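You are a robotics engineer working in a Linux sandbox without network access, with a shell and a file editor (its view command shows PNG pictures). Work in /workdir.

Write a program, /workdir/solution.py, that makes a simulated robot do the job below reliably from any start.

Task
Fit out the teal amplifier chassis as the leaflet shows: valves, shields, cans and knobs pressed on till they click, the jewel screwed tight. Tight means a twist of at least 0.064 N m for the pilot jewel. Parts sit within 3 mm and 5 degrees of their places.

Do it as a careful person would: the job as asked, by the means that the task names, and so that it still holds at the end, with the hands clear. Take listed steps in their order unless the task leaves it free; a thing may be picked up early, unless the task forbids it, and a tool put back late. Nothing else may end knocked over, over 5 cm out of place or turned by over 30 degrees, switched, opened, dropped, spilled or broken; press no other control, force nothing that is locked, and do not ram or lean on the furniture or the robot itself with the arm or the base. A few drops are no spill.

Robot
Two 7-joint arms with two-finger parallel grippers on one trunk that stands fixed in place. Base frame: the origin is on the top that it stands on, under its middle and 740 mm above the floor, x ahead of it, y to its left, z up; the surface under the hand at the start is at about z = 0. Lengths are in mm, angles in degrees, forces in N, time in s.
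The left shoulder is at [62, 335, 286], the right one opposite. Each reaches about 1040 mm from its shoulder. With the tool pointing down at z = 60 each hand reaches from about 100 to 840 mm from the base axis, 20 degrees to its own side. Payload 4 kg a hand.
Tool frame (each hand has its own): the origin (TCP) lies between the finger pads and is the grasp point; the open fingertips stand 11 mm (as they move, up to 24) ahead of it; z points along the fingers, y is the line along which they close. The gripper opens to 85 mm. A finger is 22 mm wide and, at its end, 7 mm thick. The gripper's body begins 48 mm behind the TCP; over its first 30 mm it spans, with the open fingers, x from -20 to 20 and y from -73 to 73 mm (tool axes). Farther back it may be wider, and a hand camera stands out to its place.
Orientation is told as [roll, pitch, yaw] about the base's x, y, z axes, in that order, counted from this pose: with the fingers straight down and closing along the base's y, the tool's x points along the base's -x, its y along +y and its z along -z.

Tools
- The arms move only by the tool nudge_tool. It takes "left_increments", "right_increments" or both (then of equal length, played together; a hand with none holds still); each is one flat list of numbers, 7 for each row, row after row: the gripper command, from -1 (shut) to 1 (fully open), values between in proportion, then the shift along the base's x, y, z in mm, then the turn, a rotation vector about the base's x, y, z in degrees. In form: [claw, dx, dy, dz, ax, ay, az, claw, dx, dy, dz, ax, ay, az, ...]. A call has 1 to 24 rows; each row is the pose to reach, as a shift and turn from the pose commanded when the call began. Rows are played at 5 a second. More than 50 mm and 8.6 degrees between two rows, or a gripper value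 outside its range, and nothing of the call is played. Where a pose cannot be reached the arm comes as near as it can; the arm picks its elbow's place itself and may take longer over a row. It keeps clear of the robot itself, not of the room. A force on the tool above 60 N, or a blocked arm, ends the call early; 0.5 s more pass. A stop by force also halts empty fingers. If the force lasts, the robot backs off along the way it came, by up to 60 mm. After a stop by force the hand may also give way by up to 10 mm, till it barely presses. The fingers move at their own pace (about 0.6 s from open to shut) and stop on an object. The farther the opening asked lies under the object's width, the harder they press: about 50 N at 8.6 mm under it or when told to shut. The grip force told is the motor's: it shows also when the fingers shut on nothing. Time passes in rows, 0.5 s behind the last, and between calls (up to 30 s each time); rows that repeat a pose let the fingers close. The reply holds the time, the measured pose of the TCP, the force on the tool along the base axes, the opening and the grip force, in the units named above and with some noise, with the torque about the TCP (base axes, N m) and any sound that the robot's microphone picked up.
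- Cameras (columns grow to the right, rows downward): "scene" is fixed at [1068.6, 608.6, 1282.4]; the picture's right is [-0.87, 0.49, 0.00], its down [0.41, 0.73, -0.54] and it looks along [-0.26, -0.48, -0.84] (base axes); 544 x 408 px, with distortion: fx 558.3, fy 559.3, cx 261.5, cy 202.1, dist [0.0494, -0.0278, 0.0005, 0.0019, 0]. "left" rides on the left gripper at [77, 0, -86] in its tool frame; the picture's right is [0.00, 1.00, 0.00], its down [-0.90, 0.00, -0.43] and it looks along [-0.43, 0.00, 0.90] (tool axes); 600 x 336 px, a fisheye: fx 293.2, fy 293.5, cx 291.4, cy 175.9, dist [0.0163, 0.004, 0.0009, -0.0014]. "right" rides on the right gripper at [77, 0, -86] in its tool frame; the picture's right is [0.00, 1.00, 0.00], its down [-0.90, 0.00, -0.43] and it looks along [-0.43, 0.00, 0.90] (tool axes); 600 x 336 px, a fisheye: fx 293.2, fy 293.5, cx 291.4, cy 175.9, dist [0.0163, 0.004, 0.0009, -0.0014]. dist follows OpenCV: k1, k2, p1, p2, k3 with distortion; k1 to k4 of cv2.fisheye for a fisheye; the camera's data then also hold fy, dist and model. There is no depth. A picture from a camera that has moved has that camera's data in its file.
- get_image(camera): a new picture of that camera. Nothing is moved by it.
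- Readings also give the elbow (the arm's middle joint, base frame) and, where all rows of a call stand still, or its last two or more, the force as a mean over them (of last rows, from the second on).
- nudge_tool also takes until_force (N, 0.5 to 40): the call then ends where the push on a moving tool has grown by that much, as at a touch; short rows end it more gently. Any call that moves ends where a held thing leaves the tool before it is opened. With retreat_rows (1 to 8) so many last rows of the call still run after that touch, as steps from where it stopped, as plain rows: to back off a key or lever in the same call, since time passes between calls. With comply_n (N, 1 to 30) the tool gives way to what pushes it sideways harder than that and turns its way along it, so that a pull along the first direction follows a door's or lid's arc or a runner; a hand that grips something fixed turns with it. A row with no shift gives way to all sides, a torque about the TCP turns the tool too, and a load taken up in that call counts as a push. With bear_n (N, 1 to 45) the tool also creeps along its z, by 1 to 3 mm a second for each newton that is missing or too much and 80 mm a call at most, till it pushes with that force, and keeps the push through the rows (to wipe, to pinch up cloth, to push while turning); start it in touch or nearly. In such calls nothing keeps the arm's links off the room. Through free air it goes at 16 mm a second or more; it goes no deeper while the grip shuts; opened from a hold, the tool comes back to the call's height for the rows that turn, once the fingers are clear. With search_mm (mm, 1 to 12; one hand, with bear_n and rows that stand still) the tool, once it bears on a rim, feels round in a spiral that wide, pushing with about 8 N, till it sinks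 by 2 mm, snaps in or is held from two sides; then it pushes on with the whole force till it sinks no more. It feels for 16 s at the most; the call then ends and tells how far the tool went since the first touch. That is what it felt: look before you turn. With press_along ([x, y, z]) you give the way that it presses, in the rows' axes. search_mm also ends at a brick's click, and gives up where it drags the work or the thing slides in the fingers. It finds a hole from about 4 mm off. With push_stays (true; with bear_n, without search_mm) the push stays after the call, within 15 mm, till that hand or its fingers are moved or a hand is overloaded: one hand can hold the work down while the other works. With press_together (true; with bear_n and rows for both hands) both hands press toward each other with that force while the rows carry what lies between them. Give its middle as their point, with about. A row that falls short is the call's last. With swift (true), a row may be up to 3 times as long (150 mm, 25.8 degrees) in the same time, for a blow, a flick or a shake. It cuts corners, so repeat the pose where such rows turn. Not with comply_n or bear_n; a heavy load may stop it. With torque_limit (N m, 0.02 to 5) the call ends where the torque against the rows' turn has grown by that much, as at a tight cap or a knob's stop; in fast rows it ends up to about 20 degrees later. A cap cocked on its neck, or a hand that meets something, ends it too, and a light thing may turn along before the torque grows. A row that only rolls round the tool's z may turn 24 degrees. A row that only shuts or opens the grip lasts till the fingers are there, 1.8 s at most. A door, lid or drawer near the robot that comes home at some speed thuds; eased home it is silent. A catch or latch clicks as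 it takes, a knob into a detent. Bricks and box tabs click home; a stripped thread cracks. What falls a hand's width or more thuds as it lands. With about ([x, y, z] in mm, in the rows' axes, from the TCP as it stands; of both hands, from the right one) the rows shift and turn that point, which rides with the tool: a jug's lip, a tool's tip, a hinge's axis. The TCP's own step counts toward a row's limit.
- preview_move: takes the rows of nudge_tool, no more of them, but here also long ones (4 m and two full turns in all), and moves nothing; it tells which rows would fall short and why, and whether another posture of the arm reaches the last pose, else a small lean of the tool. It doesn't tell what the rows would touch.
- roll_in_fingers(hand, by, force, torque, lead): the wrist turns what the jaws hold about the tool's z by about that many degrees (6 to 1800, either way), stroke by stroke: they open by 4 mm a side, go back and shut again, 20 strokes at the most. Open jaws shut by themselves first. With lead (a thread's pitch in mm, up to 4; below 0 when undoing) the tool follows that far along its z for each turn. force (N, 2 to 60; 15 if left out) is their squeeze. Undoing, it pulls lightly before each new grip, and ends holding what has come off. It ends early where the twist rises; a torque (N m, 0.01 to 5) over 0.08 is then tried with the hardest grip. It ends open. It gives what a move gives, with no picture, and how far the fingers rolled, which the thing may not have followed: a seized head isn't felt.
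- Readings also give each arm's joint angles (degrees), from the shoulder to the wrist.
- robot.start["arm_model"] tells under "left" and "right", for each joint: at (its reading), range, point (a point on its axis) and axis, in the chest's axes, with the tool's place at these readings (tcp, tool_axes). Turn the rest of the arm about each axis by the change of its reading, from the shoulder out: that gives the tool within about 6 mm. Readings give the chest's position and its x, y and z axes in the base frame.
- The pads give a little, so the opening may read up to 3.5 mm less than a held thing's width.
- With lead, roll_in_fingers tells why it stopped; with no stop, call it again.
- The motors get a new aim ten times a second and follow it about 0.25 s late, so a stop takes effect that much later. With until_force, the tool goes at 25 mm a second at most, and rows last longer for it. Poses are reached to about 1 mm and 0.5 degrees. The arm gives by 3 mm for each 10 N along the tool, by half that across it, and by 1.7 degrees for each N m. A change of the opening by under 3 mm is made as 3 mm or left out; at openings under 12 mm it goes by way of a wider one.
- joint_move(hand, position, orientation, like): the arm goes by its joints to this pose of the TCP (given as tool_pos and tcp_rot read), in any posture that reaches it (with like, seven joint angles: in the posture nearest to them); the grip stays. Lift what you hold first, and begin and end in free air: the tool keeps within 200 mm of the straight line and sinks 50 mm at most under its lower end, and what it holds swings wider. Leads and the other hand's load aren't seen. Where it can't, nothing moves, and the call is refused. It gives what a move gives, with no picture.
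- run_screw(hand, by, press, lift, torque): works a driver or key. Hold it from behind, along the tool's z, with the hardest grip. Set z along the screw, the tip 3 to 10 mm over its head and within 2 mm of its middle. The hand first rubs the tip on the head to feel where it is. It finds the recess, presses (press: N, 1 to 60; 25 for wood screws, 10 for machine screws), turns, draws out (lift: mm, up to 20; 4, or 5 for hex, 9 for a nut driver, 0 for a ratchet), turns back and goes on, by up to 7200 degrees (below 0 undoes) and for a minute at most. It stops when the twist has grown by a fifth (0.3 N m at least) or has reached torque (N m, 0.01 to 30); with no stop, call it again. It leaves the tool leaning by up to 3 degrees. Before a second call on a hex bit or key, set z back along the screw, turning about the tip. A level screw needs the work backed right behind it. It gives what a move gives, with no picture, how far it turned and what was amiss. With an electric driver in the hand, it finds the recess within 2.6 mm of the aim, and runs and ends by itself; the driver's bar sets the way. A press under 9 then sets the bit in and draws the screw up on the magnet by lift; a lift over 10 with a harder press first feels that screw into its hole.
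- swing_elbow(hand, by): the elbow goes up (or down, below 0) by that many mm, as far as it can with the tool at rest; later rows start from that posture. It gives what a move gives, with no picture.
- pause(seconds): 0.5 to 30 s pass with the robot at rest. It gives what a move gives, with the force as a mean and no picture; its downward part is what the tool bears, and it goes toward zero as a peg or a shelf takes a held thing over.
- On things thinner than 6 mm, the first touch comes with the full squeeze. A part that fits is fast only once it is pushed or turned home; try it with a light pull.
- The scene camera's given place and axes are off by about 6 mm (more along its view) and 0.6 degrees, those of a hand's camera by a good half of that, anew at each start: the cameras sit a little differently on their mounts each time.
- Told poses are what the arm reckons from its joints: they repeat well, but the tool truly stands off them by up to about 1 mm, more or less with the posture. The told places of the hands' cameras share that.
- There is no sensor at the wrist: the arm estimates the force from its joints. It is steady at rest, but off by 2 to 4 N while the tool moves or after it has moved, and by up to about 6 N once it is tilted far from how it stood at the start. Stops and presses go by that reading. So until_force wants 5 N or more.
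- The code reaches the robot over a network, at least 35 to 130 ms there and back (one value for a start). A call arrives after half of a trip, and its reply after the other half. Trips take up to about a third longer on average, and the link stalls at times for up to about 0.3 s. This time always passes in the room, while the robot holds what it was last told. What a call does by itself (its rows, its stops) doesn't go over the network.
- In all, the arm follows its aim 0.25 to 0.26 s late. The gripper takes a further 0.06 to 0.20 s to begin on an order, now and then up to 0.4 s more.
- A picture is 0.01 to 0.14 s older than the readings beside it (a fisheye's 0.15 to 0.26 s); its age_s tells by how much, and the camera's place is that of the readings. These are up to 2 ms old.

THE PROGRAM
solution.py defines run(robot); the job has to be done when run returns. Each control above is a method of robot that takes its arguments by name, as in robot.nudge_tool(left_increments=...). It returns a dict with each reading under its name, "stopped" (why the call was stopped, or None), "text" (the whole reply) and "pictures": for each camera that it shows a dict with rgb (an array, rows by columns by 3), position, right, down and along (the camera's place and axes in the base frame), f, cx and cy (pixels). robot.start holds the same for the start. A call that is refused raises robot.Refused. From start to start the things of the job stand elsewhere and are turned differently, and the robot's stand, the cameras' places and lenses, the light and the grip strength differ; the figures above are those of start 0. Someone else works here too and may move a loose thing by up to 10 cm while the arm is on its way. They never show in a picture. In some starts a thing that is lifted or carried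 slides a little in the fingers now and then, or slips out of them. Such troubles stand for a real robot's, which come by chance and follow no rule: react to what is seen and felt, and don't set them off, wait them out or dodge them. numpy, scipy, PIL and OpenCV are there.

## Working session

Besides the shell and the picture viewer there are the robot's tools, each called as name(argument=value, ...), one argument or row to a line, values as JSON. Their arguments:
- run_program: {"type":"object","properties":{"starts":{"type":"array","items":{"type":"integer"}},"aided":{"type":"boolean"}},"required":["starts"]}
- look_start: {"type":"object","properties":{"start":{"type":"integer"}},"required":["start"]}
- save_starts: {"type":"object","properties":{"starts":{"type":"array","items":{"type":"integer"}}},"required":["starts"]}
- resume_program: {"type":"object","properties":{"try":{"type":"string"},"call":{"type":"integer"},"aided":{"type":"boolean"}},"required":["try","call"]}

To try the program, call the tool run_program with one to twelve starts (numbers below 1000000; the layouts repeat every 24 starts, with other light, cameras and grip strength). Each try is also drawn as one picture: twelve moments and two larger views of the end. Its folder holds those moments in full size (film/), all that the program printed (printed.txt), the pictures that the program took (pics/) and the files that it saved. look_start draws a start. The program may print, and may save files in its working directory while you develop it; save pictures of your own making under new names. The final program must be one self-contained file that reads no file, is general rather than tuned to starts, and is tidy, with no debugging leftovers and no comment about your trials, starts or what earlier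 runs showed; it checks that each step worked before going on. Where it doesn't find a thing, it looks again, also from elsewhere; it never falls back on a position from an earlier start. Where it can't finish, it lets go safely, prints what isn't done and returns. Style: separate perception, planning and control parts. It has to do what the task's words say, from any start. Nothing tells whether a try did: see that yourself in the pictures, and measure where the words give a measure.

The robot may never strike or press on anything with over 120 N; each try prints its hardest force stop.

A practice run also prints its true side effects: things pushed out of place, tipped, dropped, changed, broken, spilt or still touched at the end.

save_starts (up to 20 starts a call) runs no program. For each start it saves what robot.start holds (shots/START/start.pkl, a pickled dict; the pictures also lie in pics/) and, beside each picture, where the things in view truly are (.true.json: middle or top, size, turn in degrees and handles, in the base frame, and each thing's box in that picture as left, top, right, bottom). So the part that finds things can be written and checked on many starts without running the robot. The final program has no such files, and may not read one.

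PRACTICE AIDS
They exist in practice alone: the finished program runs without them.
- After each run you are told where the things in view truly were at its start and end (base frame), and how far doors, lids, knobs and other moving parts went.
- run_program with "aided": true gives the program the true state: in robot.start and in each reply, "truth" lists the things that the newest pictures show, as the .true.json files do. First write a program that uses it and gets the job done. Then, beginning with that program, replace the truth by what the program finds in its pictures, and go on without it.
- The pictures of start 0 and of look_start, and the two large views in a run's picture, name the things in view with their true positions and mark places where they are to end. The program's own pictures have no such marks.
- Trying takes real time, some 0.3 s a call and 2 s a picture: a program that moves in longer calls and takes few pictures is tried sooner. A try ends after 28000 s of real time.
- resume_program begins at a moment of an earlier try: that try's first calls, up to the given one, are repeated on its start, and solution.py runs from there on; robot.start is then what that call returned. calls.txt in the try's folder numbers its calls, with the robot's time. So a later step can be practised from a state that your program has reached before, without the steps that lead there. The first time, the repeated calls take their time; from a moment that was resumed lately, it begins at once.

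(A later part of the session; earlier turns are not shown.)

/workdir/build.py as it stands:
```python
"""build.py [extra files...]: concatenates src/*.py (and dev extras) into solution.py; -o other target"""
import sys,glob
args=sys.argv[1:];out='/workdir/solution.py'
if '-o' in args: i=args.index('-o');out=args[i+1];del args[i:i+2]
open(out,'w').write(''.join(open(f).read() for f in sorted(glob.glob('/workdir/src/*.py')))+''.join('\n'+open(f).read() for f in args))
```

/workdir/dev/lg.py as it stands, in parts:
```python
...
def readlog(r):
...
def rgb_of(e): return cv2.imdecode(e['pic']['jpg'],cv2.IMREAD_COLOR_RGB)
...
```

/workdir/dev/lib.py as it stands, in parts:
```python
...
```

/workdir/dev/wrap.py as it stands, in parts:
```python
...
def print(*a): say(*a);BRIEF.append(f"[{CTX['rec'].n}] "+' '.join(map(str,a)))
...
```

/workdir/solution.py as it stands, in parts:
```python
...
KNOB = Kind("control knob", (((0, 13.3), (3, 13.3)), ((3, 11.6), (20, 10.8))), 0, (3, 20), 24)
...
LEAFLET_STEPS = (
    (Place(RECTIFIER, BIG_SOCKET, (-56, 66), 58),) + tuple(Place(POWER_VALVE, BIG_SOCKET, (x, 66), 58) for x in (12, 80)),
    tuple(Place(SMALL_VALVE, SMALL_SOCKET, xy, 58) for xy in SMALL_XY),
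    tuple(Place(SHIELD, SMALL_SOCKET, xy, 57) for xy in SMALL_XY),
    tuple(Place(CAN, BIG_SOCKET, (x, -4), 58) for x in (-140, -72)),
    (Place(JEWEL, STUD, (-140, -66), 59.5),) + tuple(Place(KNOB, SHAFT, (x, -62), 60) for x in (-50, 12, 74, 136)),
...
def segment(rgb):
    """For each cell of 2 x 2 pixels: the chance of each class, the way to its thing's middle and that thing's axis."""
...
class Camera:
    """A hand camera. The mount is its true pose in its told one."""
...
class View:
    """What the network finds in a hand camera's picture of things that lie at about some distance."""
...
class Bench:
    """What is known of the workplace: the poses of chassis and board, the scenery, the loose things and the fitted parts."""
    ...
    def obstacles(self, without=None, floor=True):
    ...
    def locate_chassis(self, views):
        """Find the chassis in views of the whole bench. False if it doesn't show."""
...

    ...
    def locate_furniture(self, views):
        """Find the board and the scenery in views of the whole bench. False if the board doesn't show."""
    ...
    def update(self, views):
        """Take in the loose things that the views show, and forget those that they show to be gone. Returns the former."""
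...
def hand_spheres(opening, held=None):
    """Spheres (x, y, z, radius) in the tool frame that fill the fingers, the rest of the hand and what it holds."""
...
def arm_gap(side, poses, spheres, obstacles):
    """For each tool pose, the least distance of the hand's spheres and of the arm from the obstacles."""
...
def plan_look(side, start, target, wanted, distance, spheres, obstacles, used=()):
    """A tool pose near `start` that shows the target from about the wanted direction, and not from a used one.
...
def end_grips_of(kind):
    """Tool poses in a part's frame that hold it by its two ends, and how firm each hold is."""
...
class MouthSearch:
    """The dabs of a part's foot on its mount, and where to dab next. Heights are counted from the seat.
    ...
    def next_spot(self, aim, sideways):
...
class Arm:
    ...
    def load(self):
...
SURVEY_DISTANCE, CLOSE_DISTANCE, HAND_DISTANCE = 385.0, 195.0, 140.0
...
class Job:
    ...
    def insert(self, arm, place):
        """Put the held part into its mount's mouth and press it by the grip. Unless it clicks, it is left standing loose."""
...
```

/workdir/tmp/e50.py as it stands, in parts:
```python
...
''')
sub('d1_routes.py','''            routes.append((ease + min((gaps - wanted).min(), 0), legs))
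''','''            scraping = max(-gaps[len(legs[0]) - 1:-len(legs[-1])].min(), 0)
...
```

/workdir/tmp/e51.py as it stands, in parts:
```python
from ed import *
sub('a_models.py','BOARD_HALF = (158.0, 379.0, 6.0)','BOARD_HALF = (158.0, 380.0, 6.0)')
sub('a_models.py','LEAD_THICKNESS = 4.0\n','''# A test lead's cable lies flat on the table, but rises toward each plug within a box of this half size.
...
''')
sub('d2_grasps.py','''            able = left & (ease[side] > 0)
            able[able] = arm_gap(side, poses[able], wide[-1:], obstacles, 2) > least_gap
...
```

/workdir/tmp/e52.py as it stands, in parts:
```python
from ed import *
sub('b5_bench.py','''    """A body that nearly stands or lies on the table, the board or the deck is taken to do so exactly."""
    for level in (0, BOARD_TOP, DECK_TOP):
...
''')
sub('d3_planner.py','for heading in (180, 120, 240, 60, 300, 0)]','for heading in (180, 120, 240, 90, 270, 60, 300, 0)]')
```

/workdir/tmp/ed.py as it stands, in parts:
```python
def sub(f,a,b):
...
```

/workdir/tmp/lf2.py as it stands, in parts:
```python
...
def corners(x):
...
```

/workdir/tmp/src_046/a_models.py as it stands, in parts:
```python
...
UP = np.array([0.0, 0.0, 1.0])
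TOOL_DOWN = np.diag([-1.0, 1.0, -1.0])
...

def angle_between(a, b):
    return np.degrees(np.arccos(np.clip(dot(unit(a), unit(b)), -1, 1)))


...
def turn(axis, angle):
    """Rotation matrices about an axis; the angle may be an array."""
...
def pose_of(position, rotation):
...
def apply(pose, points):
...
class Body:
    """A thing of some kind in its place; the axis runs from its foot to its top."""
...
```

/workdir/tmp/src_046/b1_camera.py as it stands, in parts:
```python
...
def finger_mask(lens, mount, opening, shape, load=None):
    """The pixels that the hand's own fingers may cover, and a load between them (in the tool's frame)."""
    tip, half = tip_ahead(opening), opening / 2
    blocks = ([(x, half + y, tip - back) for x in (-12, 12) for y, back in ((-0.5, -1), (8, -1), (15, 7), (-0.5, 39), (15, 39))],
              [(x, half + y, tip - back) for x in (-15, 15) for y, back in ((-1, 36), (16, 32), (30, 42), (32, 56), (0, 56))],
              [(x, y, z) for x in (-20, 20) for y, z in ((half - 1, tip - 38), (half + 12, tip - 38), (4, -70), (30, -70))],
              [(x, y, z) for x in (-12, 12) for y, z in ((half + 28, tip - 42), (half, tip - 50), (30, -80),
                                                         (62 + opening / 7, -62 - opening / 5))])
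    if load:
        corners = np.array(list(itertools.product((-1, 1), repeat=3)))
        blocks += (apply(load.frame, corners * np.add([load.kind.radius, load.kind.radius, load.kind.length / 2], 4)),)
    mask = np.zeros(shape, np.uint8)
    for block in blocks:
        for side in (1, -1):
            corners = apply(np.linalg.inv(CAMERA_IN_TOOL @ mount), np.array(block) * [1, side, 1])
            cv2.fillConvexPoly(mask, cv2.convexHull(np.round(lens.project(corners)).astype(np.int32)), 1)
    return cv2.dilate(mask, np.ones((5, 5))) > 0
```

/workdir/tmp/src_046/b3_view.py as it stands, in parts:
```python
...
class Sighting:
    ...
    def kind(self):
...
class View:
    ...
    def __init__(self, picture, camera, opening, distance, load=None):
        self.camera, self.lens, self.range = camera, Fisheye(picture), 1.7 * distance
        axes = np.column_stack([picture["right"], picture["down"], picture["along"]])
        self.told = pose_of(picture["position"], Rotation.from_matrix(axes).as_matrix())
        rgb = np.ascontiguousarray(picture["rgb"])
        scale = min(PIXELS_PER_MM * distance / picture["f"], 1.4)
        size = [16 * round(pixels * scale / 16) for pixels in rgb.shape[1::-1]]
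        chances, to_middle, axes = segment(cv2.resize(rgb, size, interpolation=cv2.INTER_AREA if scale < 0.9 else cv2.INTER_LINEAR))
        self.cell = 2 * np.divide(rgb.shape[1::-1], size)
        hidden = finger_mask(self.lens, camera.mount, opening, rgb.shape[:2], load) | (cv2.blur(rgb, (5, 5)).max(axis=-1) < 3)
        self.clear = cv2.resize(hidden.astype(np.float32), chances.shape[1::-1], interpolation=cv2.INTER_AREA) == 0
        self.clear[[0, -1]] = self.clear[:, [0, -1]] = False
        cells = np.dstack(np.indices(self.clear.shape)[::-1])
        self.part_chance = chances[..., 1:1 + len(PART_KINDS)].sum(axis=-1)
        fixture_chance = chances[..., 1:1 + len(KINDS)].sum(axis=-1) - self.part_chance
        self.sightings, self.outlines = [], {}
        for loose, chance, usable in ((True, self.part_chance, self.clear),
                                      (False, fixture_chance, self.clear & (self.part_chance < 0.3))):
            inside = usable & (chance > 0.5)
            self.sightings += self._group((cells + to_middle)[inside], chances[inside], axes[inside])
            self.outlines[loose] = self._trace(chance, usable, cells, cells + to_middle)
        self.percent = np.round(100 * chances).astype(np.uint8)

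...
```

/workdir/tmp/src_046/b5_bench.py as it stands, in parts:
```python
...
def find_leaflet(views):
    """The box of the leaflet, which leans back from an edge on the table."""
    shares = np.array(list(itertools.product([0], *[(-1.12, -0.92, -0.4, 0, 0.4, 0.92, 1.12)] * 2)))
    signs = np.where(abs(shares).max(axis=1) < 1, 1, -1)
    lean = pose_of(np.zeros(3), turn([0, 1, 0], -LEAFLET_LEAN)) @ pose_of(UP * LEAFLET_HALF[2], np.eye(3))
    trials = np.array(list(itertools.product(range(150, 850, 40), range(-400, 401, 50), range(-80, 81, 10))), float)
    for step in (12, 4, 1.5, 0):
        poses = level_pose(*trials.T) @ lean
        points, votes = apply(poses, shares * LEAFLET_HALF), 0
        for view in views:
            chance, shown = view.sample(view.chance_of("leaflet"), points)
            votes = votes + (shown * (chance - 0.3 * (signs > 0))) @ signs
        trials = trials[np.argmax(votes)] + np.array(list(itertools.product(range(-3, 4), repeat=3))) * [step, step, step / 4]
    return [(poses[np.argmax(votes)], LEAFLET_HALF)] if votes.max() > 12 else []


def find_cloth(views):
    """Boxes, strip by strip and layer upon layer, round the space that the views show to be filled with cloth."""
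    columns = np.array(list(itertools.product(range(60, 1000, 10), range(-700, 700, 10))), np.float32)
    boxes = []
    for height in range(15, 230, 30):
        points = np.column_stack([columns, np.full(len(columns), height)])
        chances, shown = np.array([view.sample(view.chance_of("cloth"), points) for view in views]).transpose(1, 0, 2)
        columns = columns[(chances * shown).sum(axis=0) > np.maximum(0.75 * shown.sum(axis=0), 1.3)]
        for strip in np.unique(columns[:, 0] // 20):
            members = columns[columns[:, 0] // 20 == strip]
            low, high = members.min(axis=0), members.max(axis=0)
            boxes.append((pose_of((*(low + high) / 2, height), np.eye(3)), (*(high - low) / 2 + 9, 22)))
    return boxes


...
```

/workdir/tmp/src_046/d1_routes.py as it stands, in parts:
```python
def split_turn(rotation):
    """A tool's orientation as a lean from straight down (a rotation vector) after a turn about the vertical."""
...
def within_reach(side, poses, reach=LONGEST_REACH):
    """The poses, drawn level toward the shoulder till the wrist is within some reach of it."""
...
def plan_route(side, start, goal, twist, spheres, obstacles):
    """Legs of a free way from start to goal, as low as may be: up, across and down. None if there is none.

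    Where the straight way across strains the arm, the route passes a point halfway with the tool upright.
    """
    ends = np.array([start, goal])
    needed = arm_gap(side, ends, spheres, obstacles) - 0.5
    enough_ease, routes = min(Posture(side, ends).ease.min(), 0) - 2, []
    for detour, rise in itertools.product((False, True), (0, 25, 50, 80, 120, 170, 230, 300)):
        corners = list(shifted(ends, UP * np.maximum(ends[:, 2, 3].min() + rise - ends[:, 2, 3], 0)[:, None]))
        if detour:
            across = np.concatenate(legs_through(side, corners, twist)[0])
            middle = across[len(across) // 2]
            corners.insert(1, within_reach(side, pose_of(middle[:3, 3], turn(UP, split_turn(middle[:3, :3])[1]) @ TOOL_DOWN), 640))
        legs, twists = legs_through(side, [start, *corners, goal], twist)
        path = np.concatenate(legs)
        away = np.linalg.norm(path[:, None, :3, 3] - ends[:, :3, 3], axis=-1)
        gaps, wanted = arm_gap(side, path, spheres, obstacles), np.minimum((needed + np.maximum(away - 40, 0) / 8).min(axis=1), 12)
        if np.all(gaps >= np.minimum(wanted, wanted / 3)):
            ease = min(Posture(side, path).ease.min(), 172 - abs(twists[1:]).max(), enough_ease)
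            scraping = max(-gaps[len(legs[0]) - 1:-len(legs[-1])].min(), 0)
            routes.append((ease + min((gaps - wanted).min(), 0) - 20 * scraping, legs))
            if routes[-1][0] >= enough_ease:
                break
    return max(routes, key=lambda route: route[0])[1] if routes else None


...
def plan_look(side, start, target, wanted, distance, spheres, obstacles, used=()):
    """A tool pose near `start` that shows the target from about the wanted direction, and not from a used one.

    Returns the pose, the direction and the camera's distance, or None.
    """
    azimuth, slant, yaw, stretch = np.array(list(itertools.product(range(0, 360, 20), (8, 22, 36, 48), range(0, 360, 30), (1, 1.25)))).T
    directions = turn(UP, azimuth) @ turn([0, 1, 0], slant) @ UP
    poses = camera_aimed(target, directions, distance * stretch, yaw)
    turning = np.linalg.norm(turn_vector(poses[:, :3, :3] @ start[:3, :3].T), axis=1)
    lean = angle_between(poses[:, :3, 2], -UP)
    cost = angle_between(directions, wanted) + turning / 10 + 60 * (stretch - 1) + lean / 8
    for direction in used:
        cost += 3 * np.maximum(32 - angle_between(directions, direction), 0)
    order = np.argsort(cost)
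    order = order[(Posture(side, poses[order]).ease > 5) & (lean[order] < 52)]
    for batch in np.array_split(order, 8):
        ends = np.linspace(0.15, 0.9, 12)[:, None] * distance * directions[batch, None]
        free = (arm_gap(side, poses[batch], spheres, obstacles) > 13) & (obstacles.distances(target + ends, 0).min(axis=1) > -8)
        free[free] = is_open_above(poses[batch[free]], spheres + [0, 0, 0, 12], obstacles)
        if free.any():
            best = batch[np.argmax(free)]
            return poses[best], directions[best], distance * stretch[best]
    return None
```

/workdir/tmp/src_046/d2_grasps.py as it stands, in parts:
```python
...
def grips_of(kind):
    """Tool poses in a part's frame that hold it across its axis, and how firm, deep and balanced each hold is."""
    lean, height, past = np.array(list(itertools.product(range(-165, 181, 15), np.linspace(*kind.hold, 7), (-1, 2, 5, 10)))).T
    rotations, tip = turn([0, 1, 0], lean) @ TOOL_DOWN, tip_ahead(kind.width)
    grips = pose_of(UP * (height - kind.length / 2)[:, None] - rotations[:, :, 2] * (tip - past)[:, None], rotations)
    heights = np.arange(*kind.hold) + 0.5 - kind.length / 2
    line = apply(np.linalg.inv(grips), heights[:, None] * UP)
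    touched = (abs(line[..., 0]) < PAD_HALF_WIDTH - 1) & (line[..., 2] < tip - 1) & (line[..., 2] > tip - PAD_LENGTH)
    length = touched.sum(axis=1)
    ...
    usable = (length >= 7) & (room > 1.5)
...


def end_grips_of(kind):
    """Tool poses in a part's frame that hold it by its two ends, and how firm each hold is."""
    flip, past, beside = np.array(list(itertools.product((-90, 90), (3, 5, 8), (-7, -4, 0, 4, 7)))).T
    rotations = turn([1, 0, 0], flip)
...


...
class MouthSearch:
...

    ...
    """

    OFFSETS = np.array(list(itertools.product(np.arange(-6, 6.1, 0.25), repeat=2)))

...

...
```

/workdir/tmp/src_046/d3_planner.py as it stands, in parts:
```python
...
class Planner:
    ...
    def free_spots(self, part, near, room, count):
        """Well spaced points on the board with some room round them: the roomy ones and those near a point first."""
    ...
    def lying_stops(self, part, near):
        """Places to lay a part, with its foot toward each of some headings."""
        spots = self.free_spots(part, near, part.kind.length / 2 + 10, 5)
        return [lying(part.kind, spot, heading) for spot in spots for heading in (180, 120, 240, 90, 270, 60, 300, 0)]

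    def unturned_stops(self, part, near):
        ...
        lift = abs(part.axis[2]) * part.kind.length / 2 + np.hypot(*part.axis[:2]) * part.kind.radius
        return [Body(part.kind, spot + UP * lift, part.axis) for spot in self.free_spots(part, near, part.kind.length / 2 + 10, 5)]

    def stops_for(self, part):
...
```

```bash
cd /workdir; python3 - <<'EOF'
import sys;sys.path.insert(0,'tmp')
from ed import *
sub('a_models.py','''def angle_between(a, b):''','''def grid_of(*choices, repeat=1):
    """All combinations of some choices, one to a row."""
    return np.array(list(itertools.product(*choices, repeat=repeat)), float)


def angle_between(a, b):''')
sub('b1_camera.py','''        corners = np.array(list(itertools.product((-1, 1), repeat=3)))
        blocks += (apply(load.frame, corners * np.add([load.kind.radius, load.kind.radius, load.kind.length / 2], 4)),)
''','''        half_size = np.add([load.kind.radius, load.kind.radius, load.kind.length / 2], 4)
        blocks += (apply(load.frame, grid_of((-1, 1), repeat=3) * half_size),)
''')
sub('b5_bench.py','np.array(list(itertools.product([0], *[(-1.12, -0.92, -0.4, 0, 0.4, 0.92, 1.12)] * 2)))','grid_of([0], *[(-1.12, -0.92, -0.4, 0, 0.4, 0.92, 1.12)] * 2)')
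sub('b5_bench.py','np.array(list(itertools.product(range(150, 850, 40), range(-400, 401, 50), range(-80, 81, 10))), float)','grid_of(range(150, 850, 40), range(-400, 401, 50), range(-80, 81, 10))')
sub('b5_bench.py','np.array(list(itertools.product(range(-3, 4), repeat=3)))','grid_of(range(-3, 4), repeat=3)')
sub('b5_bench.py','np.array(list(itertools.product(range(60, 1000, 10), range(-700, 700, 10))), np.float32)','grid_of(range(60, 1000, 10), range(-700, 700, 10))')
sub('d1_routes.py','np.array(list(itertools.product(range(0, 360, 20), (8, 22, 36, 48), range(0, 360, 30), (1, 1.25)))).T','grid_of(range(0, 360, 20), (8, 22, 36, 48), range(0, 360, 30), (1, 1.25)).T')
sub('d2_grasps.py','np.array(list(itertools.product(range(-165, 181, 15), np.linspace(*kind.hold, 7), (-1, 2, 5, 10)))).T','grid_of(range(-165, 181, 15), np.linspace(*kind.hold, 7), (-1, 2, 5, 10)).T')
sub('d2_grasps.py','np.array(list(itertools.product((-90, 90), (3, 5, 8), (-7, -4, 0, 4, 7)))).T','grid_of((-90, 90), (3, 5, 8), (-7, -4, 0, 4, 7)).T')
sub('d2_grasps.py','np.array(list(itertools.product(np.arange(-6, 6.1, 0.25), repeat=2)))','grid_of(np.arange(-6, 6.1, 0.25), repeat=2)')
sub('b3_view.py','''        chances, to_middle, axes = segment(cv2.resize(rgb, size, interpolation=cv2.INTER_AREA if scale < 0.9 else cv2.INTER_LINEAR))
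''','''        method = cv2.INTER_AREA if scale < 0.9 else cv2.INTER_LINEAR
        chances, to_middle, axes = segment(cv2.resize(rgb, size, interpolation=method))
''')
sub('d1_routes.py','''            corners.insert(1, within_reach(side, pose_of(middle[:3, 3], turn(UP, split_turn(middle[:3, :3])[1]) @ TOOL_DOWN), 640))
''','''            upright = pose_of(middle[:3, 3], turn(UP, split_turn(middle[:3, :3])[1]) @ TOOL_DOWN)
            corners.insert(1, within_reach(side, upright, 640))
''')
sub('d1_routes.py','''        gaps, wanted = arm_gap(side, path, spheres, obstacles), np.minimum((needed + np.maximum(away - 40, 0) / 8).min(axis=1), 12)
''','''        gaps = arm_gap(side, path, spheres, obstacles)
        wanted = np.minimum((needed + np.maximum(away - 40, 0) / 8).min(axis=1), 12)
''')
sub('d3_planner.py','''        return [Body(part.kind, spot + UP * lift, part.axis) for spot in self.free_spots(part, near, part.kind.length / 2 + 10, 5)]
''','''        spots = self.free_spots(part, near, part.kind.length / 2 + 10, 5)
        return [Body(part.kind, spot + UP * lift, part.axis) for spot in spots]
''')
EOF
python3 build.py; awk 'length>120 && NR<1990 {print NR": "$0}' solution.py | cut -c1-175
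```

```text
214: CHASSIS_BOXES = (((0, 0, 34.5), (185, 100, 22.5)), ((-139, 68, 84.5), (32, 23, 27.5)), ((148.5, 68, 84.5), (25, 23, 27.5)))
237:     (Place(RECTIFIER, BIG_SOCKET, (-56, 66), 58),) + tuple(Place(POWER_VALVE, BIG_SOCKET, (x, 66), 58) for x in (12, 80)),
244: MOUNTS = {place.xy: standing(place.mount, (*place.xy, MOUNT_FOOT[place.mount])) for step in LEAFLET_STEPS for place in step}
298:     blocks = ([(x, half + y, tip - back) for x in (-12, 12) for y, back in ((-0.5, -1), (8, -1), (15, 7), (-0.5, 39), (15, 39))],
299:               [(x, half + y, tip - back) for x in (-15, 15) for y, back in ((-1, 36), (16, 32), (30, 42), (32, 56), (0, 56))],
300:               [(x, y, z) for x in (-20, 20) for y, z in ((half - 1, tip - 38), (half + 12, tip - 38), (4, -70), (30, -70))],
347:     """Output fields, each in four quarter turns, as plain levels and, from the last two, the two parts of two arrows."""
420:         hidden = finger_mask(self.lens, camera.mount, opening, rgb.shape[:2], load) | (cv2.blur(rgb, (5, 5)).max(axis=-1) < 3)
449:         np.add.at(heap, tuple(np.clip(np.round(votes[:, ::-1]).astype(int) + margin, 0, np.subtract(heap.shape, 1)).T), 1)
477:         """A map's values where points appear, and whether each point is within range and in the picture's clear part."""
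479:         cells = np.clip((self.lens.project(local) + 0.5) / self.cell, 0, np.subtract(self.clear.shape[::-1], 1)).astype(int)
525:             gaps = [outline_gap(body, np.repeat([pose[:3, 3] for pose in poses], [len(rays) for rays in per_view], axis=0),
563:         if shares[i] @ shares[j] < 0.4 or sightings[i].view is sightings[j].view or angle_between(rays[i], rays[j]) < 10:
623:     """A Kalman filter for the chassis' level pose and the mounts of the two cameras, fed with close views of the chassis.
651:         effect[:3, :2], effect[:3, 2], effect[3:, 2] = seen[:3, :2], np.radians(np.cross(seen[:3, 3], seen[:3, 2])), seen[:3, 2]
666:     return Body(body.kind, local.centre * [1, 0, 1], unit(local.axis * ([0, 1, 0] if abs(local.axis[1]) > 0.7 else [1, 0, 1])))
672:     support = np.array([len(view.outline_near(Body(part.kind, part.centre - UP * drop, part.axis), 1.8, 1000)) for drop in drops])
678:     """A body that nearly stands on one of its ends or lies on the table, the board or the deck is taken to do so exactly."""
683:             if abs(ideal.centre[2] - body.centre[2]) < 2.2 and angle_between(ideal.axis, body.axis) < 450 / body.kind.length:
721:     """What is known of the workplace: the poses of chassis and board, the scenery, the loose things and the fitted parts."""
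757:         bodies = [body.moved(self.chassis) for body in self.landmarks()] + [ring.moved(self.board) for ring in BOARD_RINGS]
770:         if self.chassis is None or np.median(np.linalg.norm(apply(pose, middles) - apply(self.chassis, middles), axis=1)) > 4.5:
785:         """Count as loose again the fitted parts that some spheres may have touched; of two in one place, the outer one."""
811:             chances = [chance for chance, shown in (view.sample(view.chance_of(place.mount), mouth) for view in views) if shown]
820:             chance, shown = view.sample(view.part_chance if body.kind in PART_KINDS else view.chance_of(body.kind), points)
827:         """Take in the loose things that the views show, and forget those that they show to be gone. Returns the former."""
892:         return np.min([(LONGEST_REACH - self.reach) / 3, (self.ahead - 90) / 3, (330 - self.across) / 3, self.stoop - 14,
904:     finger += [(x, *(knuckle + share * (rocker - knuckle)), 8 + 2 * share) for x in (-6, 6) for share in (0.25, 0.5, 0.75, 1)]
921:     return np.all([obstacles.gap(shifted(poses, UP * rise), spheres, 8) > rise / 40 for rise in range(40, 241, 40)], axis=0)
951:     count = int(np.ceil(max(np.linalg.norm(shift) / step, np.hypot(yaw, 1.15 * np.linalg.norm(lean_b - lean_a)) / turn_step, 1)))
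1035:         free = (arm_gap(side, poses[batch], spheres, obstacles) > 13) & (obstacles.distances(target + ends, 0).min(axis=1) > -8)
1063:     return grips[usable], (4 * np.minimum(length / min(20, len(heights) - 4), 1) - offset / 12 - 1.5 * shallowness)[usable]
1082:     """A grasp of a part that lies on its side, moved a little along the closing line if that gives a finger more room."""
1097:         ease = {side: np.minimum(Posture(side, poses).ease, Posture(side, shifted(poses, UP * hover)).ease) for side in sides}
1136:     holds = Holds(part, pose_of(UP * (top - part.kind.length / 2) - dot(rotations, edges[:, None]), rotations), obstacles)
1150:             grip = pose_of(part.at(4 + abs(lean) / 6) - part.centre - rotation[:, 2] * tip_ahead(part.kind.width), rotation)
1151:             poses = part.frame @ ROLLS[:, None] @ grip @ pose_of(np.zeros(3), turn(UP, np.linspace(-stroke / 2, stroke / 2, 7)))
1155:                 merits = np.where((gaps > 2) & (ease > 0), gaps + np.minimum(ease, 10) / 3 + stroke / 15 - abs(lean), -np.inf)
1165:     lies a little low and does not click is dabbed aside once, to feel how high the rim is. A shield that is far off is nudged
1200:             chance *= 1 + 1e4 * np.exp(-8 * away[1] ** 2) if self.is_in(height) else 1 - 0.95 * np.exp(-away.min(axis=0) ** 4)
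1275:             """A chain is as good as its worst move, less a cost for each stop, and for seating a part that rests askew."""
1278:             return Move(min(merit, outlook) + merit / 50 - charge, side, part, start.poses[side][grip], target.body, cost == 0)
1319:                       and any(np.linalg.norm(part.centre - other.centre) < 40 + (part.kind.length + other.kind.length) / 2
1424:             rows = np.column_stack([np.full(len(chunk), 2 * self.opening / FULL_OPENING - 1), chunk[:, :3, 3] - here[:3, 3],
1482:         """Raise the arm, and there turn it, by short moves of its joints, into the posture that routes are planned for."""
1521:         """Push down, giving way to the sides, till something snaps in, the force is reached or the TCP is down at a height."""
1532:         """Rub the held part on what it touches, in a spiral, till it sinks in. The tool ends relaxed, even if it doesn't."""
1538:         """Screw what stands between the fingers. Returns the angle turned and whether the twist has risen to the torque."""
1604:             plan = plan_look(arm.side, like, target, direction, distance, arm.spheres, obstacles, used if spread else ())
1621:             targets = [np.array([x, y, 0]) for row, x in enumerate((770, 600, 440, 300)) for y in across[::(-1) ** (row + 1)]]
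1624:             wishes = [(target + 50 * stray, unit(UP + 0.4 * stray[[1, 0, 2]]), like) for target, stray in zip(targets, strays)]
1627:         if not (self.bench.board is not None or self.bench.locate_furniture(views)) or not self.bench.locate_chassis(views):
1643:         """Survey the bench, learn from the chassis how the cameras sit on the hands, and read the survey anew with that."""
1661:         views = self.look(arm, [(part.centre, direction, None) for direction in directions], CLOSE_DISTANCE, obstacles, True)
1764:         """Bring the held part over its place, looking from high above and from close by. Returns the seated tool pose."""
1773:         """Set the held part on its mount at the search's next spot. Whether it has gone in; if not, it is lifted again."""
1805:         """Dab the held part on its mount till it sinks in, with a new look after some dabs. Returns the seated tool pose."""
1817:         """Put the held part into its mount's mouth and press it by the grip. Unless it clicks, it is left standing loose."""
```

```bash
cd /workdir/tmp; python3 t3.py 8 | cut -c1-200; cd ../dev; python3 - <<'EOF'
from lg import *
D=readlog('/workdir/runs/046_start108');P=[e for e in D['log'] if 'pic' in e][:24]
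V=[View(dict(e['pic'],rgb=rgb_of(e)),Camera(),e['width'],SURVEY_DISTANCE,Body(KNOB,np.zeros(3)) if i==3 else None) for i,e in enumerate(P)]
b=Bench([]);print(b.locate_furniture(V),b.locate_chassis(V),len(b.scenery),len(b.update(V)),b.part_count)
print(plan_look('left',pose_of((400,200,300),TOOL_DOWN),np.array([600,200,20.]),UP,195,hand_spheres(85),b.obstacles())[1:])
print(MouthSearch(LEAFLET_STEPS[0][0]).next_spot(np.zeros(2),np.ones(2)),len(end_grips_of(KNOB)[0]))
EOF
cd ..; python3 build.py; tail -c 200 solution.py
```

```text
[536, 498, 558, 548, 553, 504, 480]
8 64 rec:r3/90d5(6)Lr30/60d5(9) pow:l0/0d98(13) pow:r34/60d2(6) sma:l16/75d2(2)Ll30/60d2(6)Ul15/15d99(11) sma:l0/90d5(4)Ll45/45d99(8) sma:l0/90d5(4)Ll45/45d99(8) val:l45/45d99(5) val:l0/90d5(5)Ll60/30
True True 55 24 16
(array([-0.06958655, -0.12052744,  0.99026807]), np.float64(195.0))
[0. 0.] 30
x65yX1T()r)MsULFV~4`Lv$--Mqq{9NJRD7N5ET3mo89=hcY0SMyDk!c!)oIBgbHf45?B--|4o
vto1Q33XUoCZu|R>ZfnQvo7Q{EfLandCod8lL1V{8?4!ioBpvS8vVQ~ft^J{i4`=!b1}{J9oPu~00000r*8}HgPjSm00Fu01K|Az<%2S(vBYQl0ssI200dcD
"""
```

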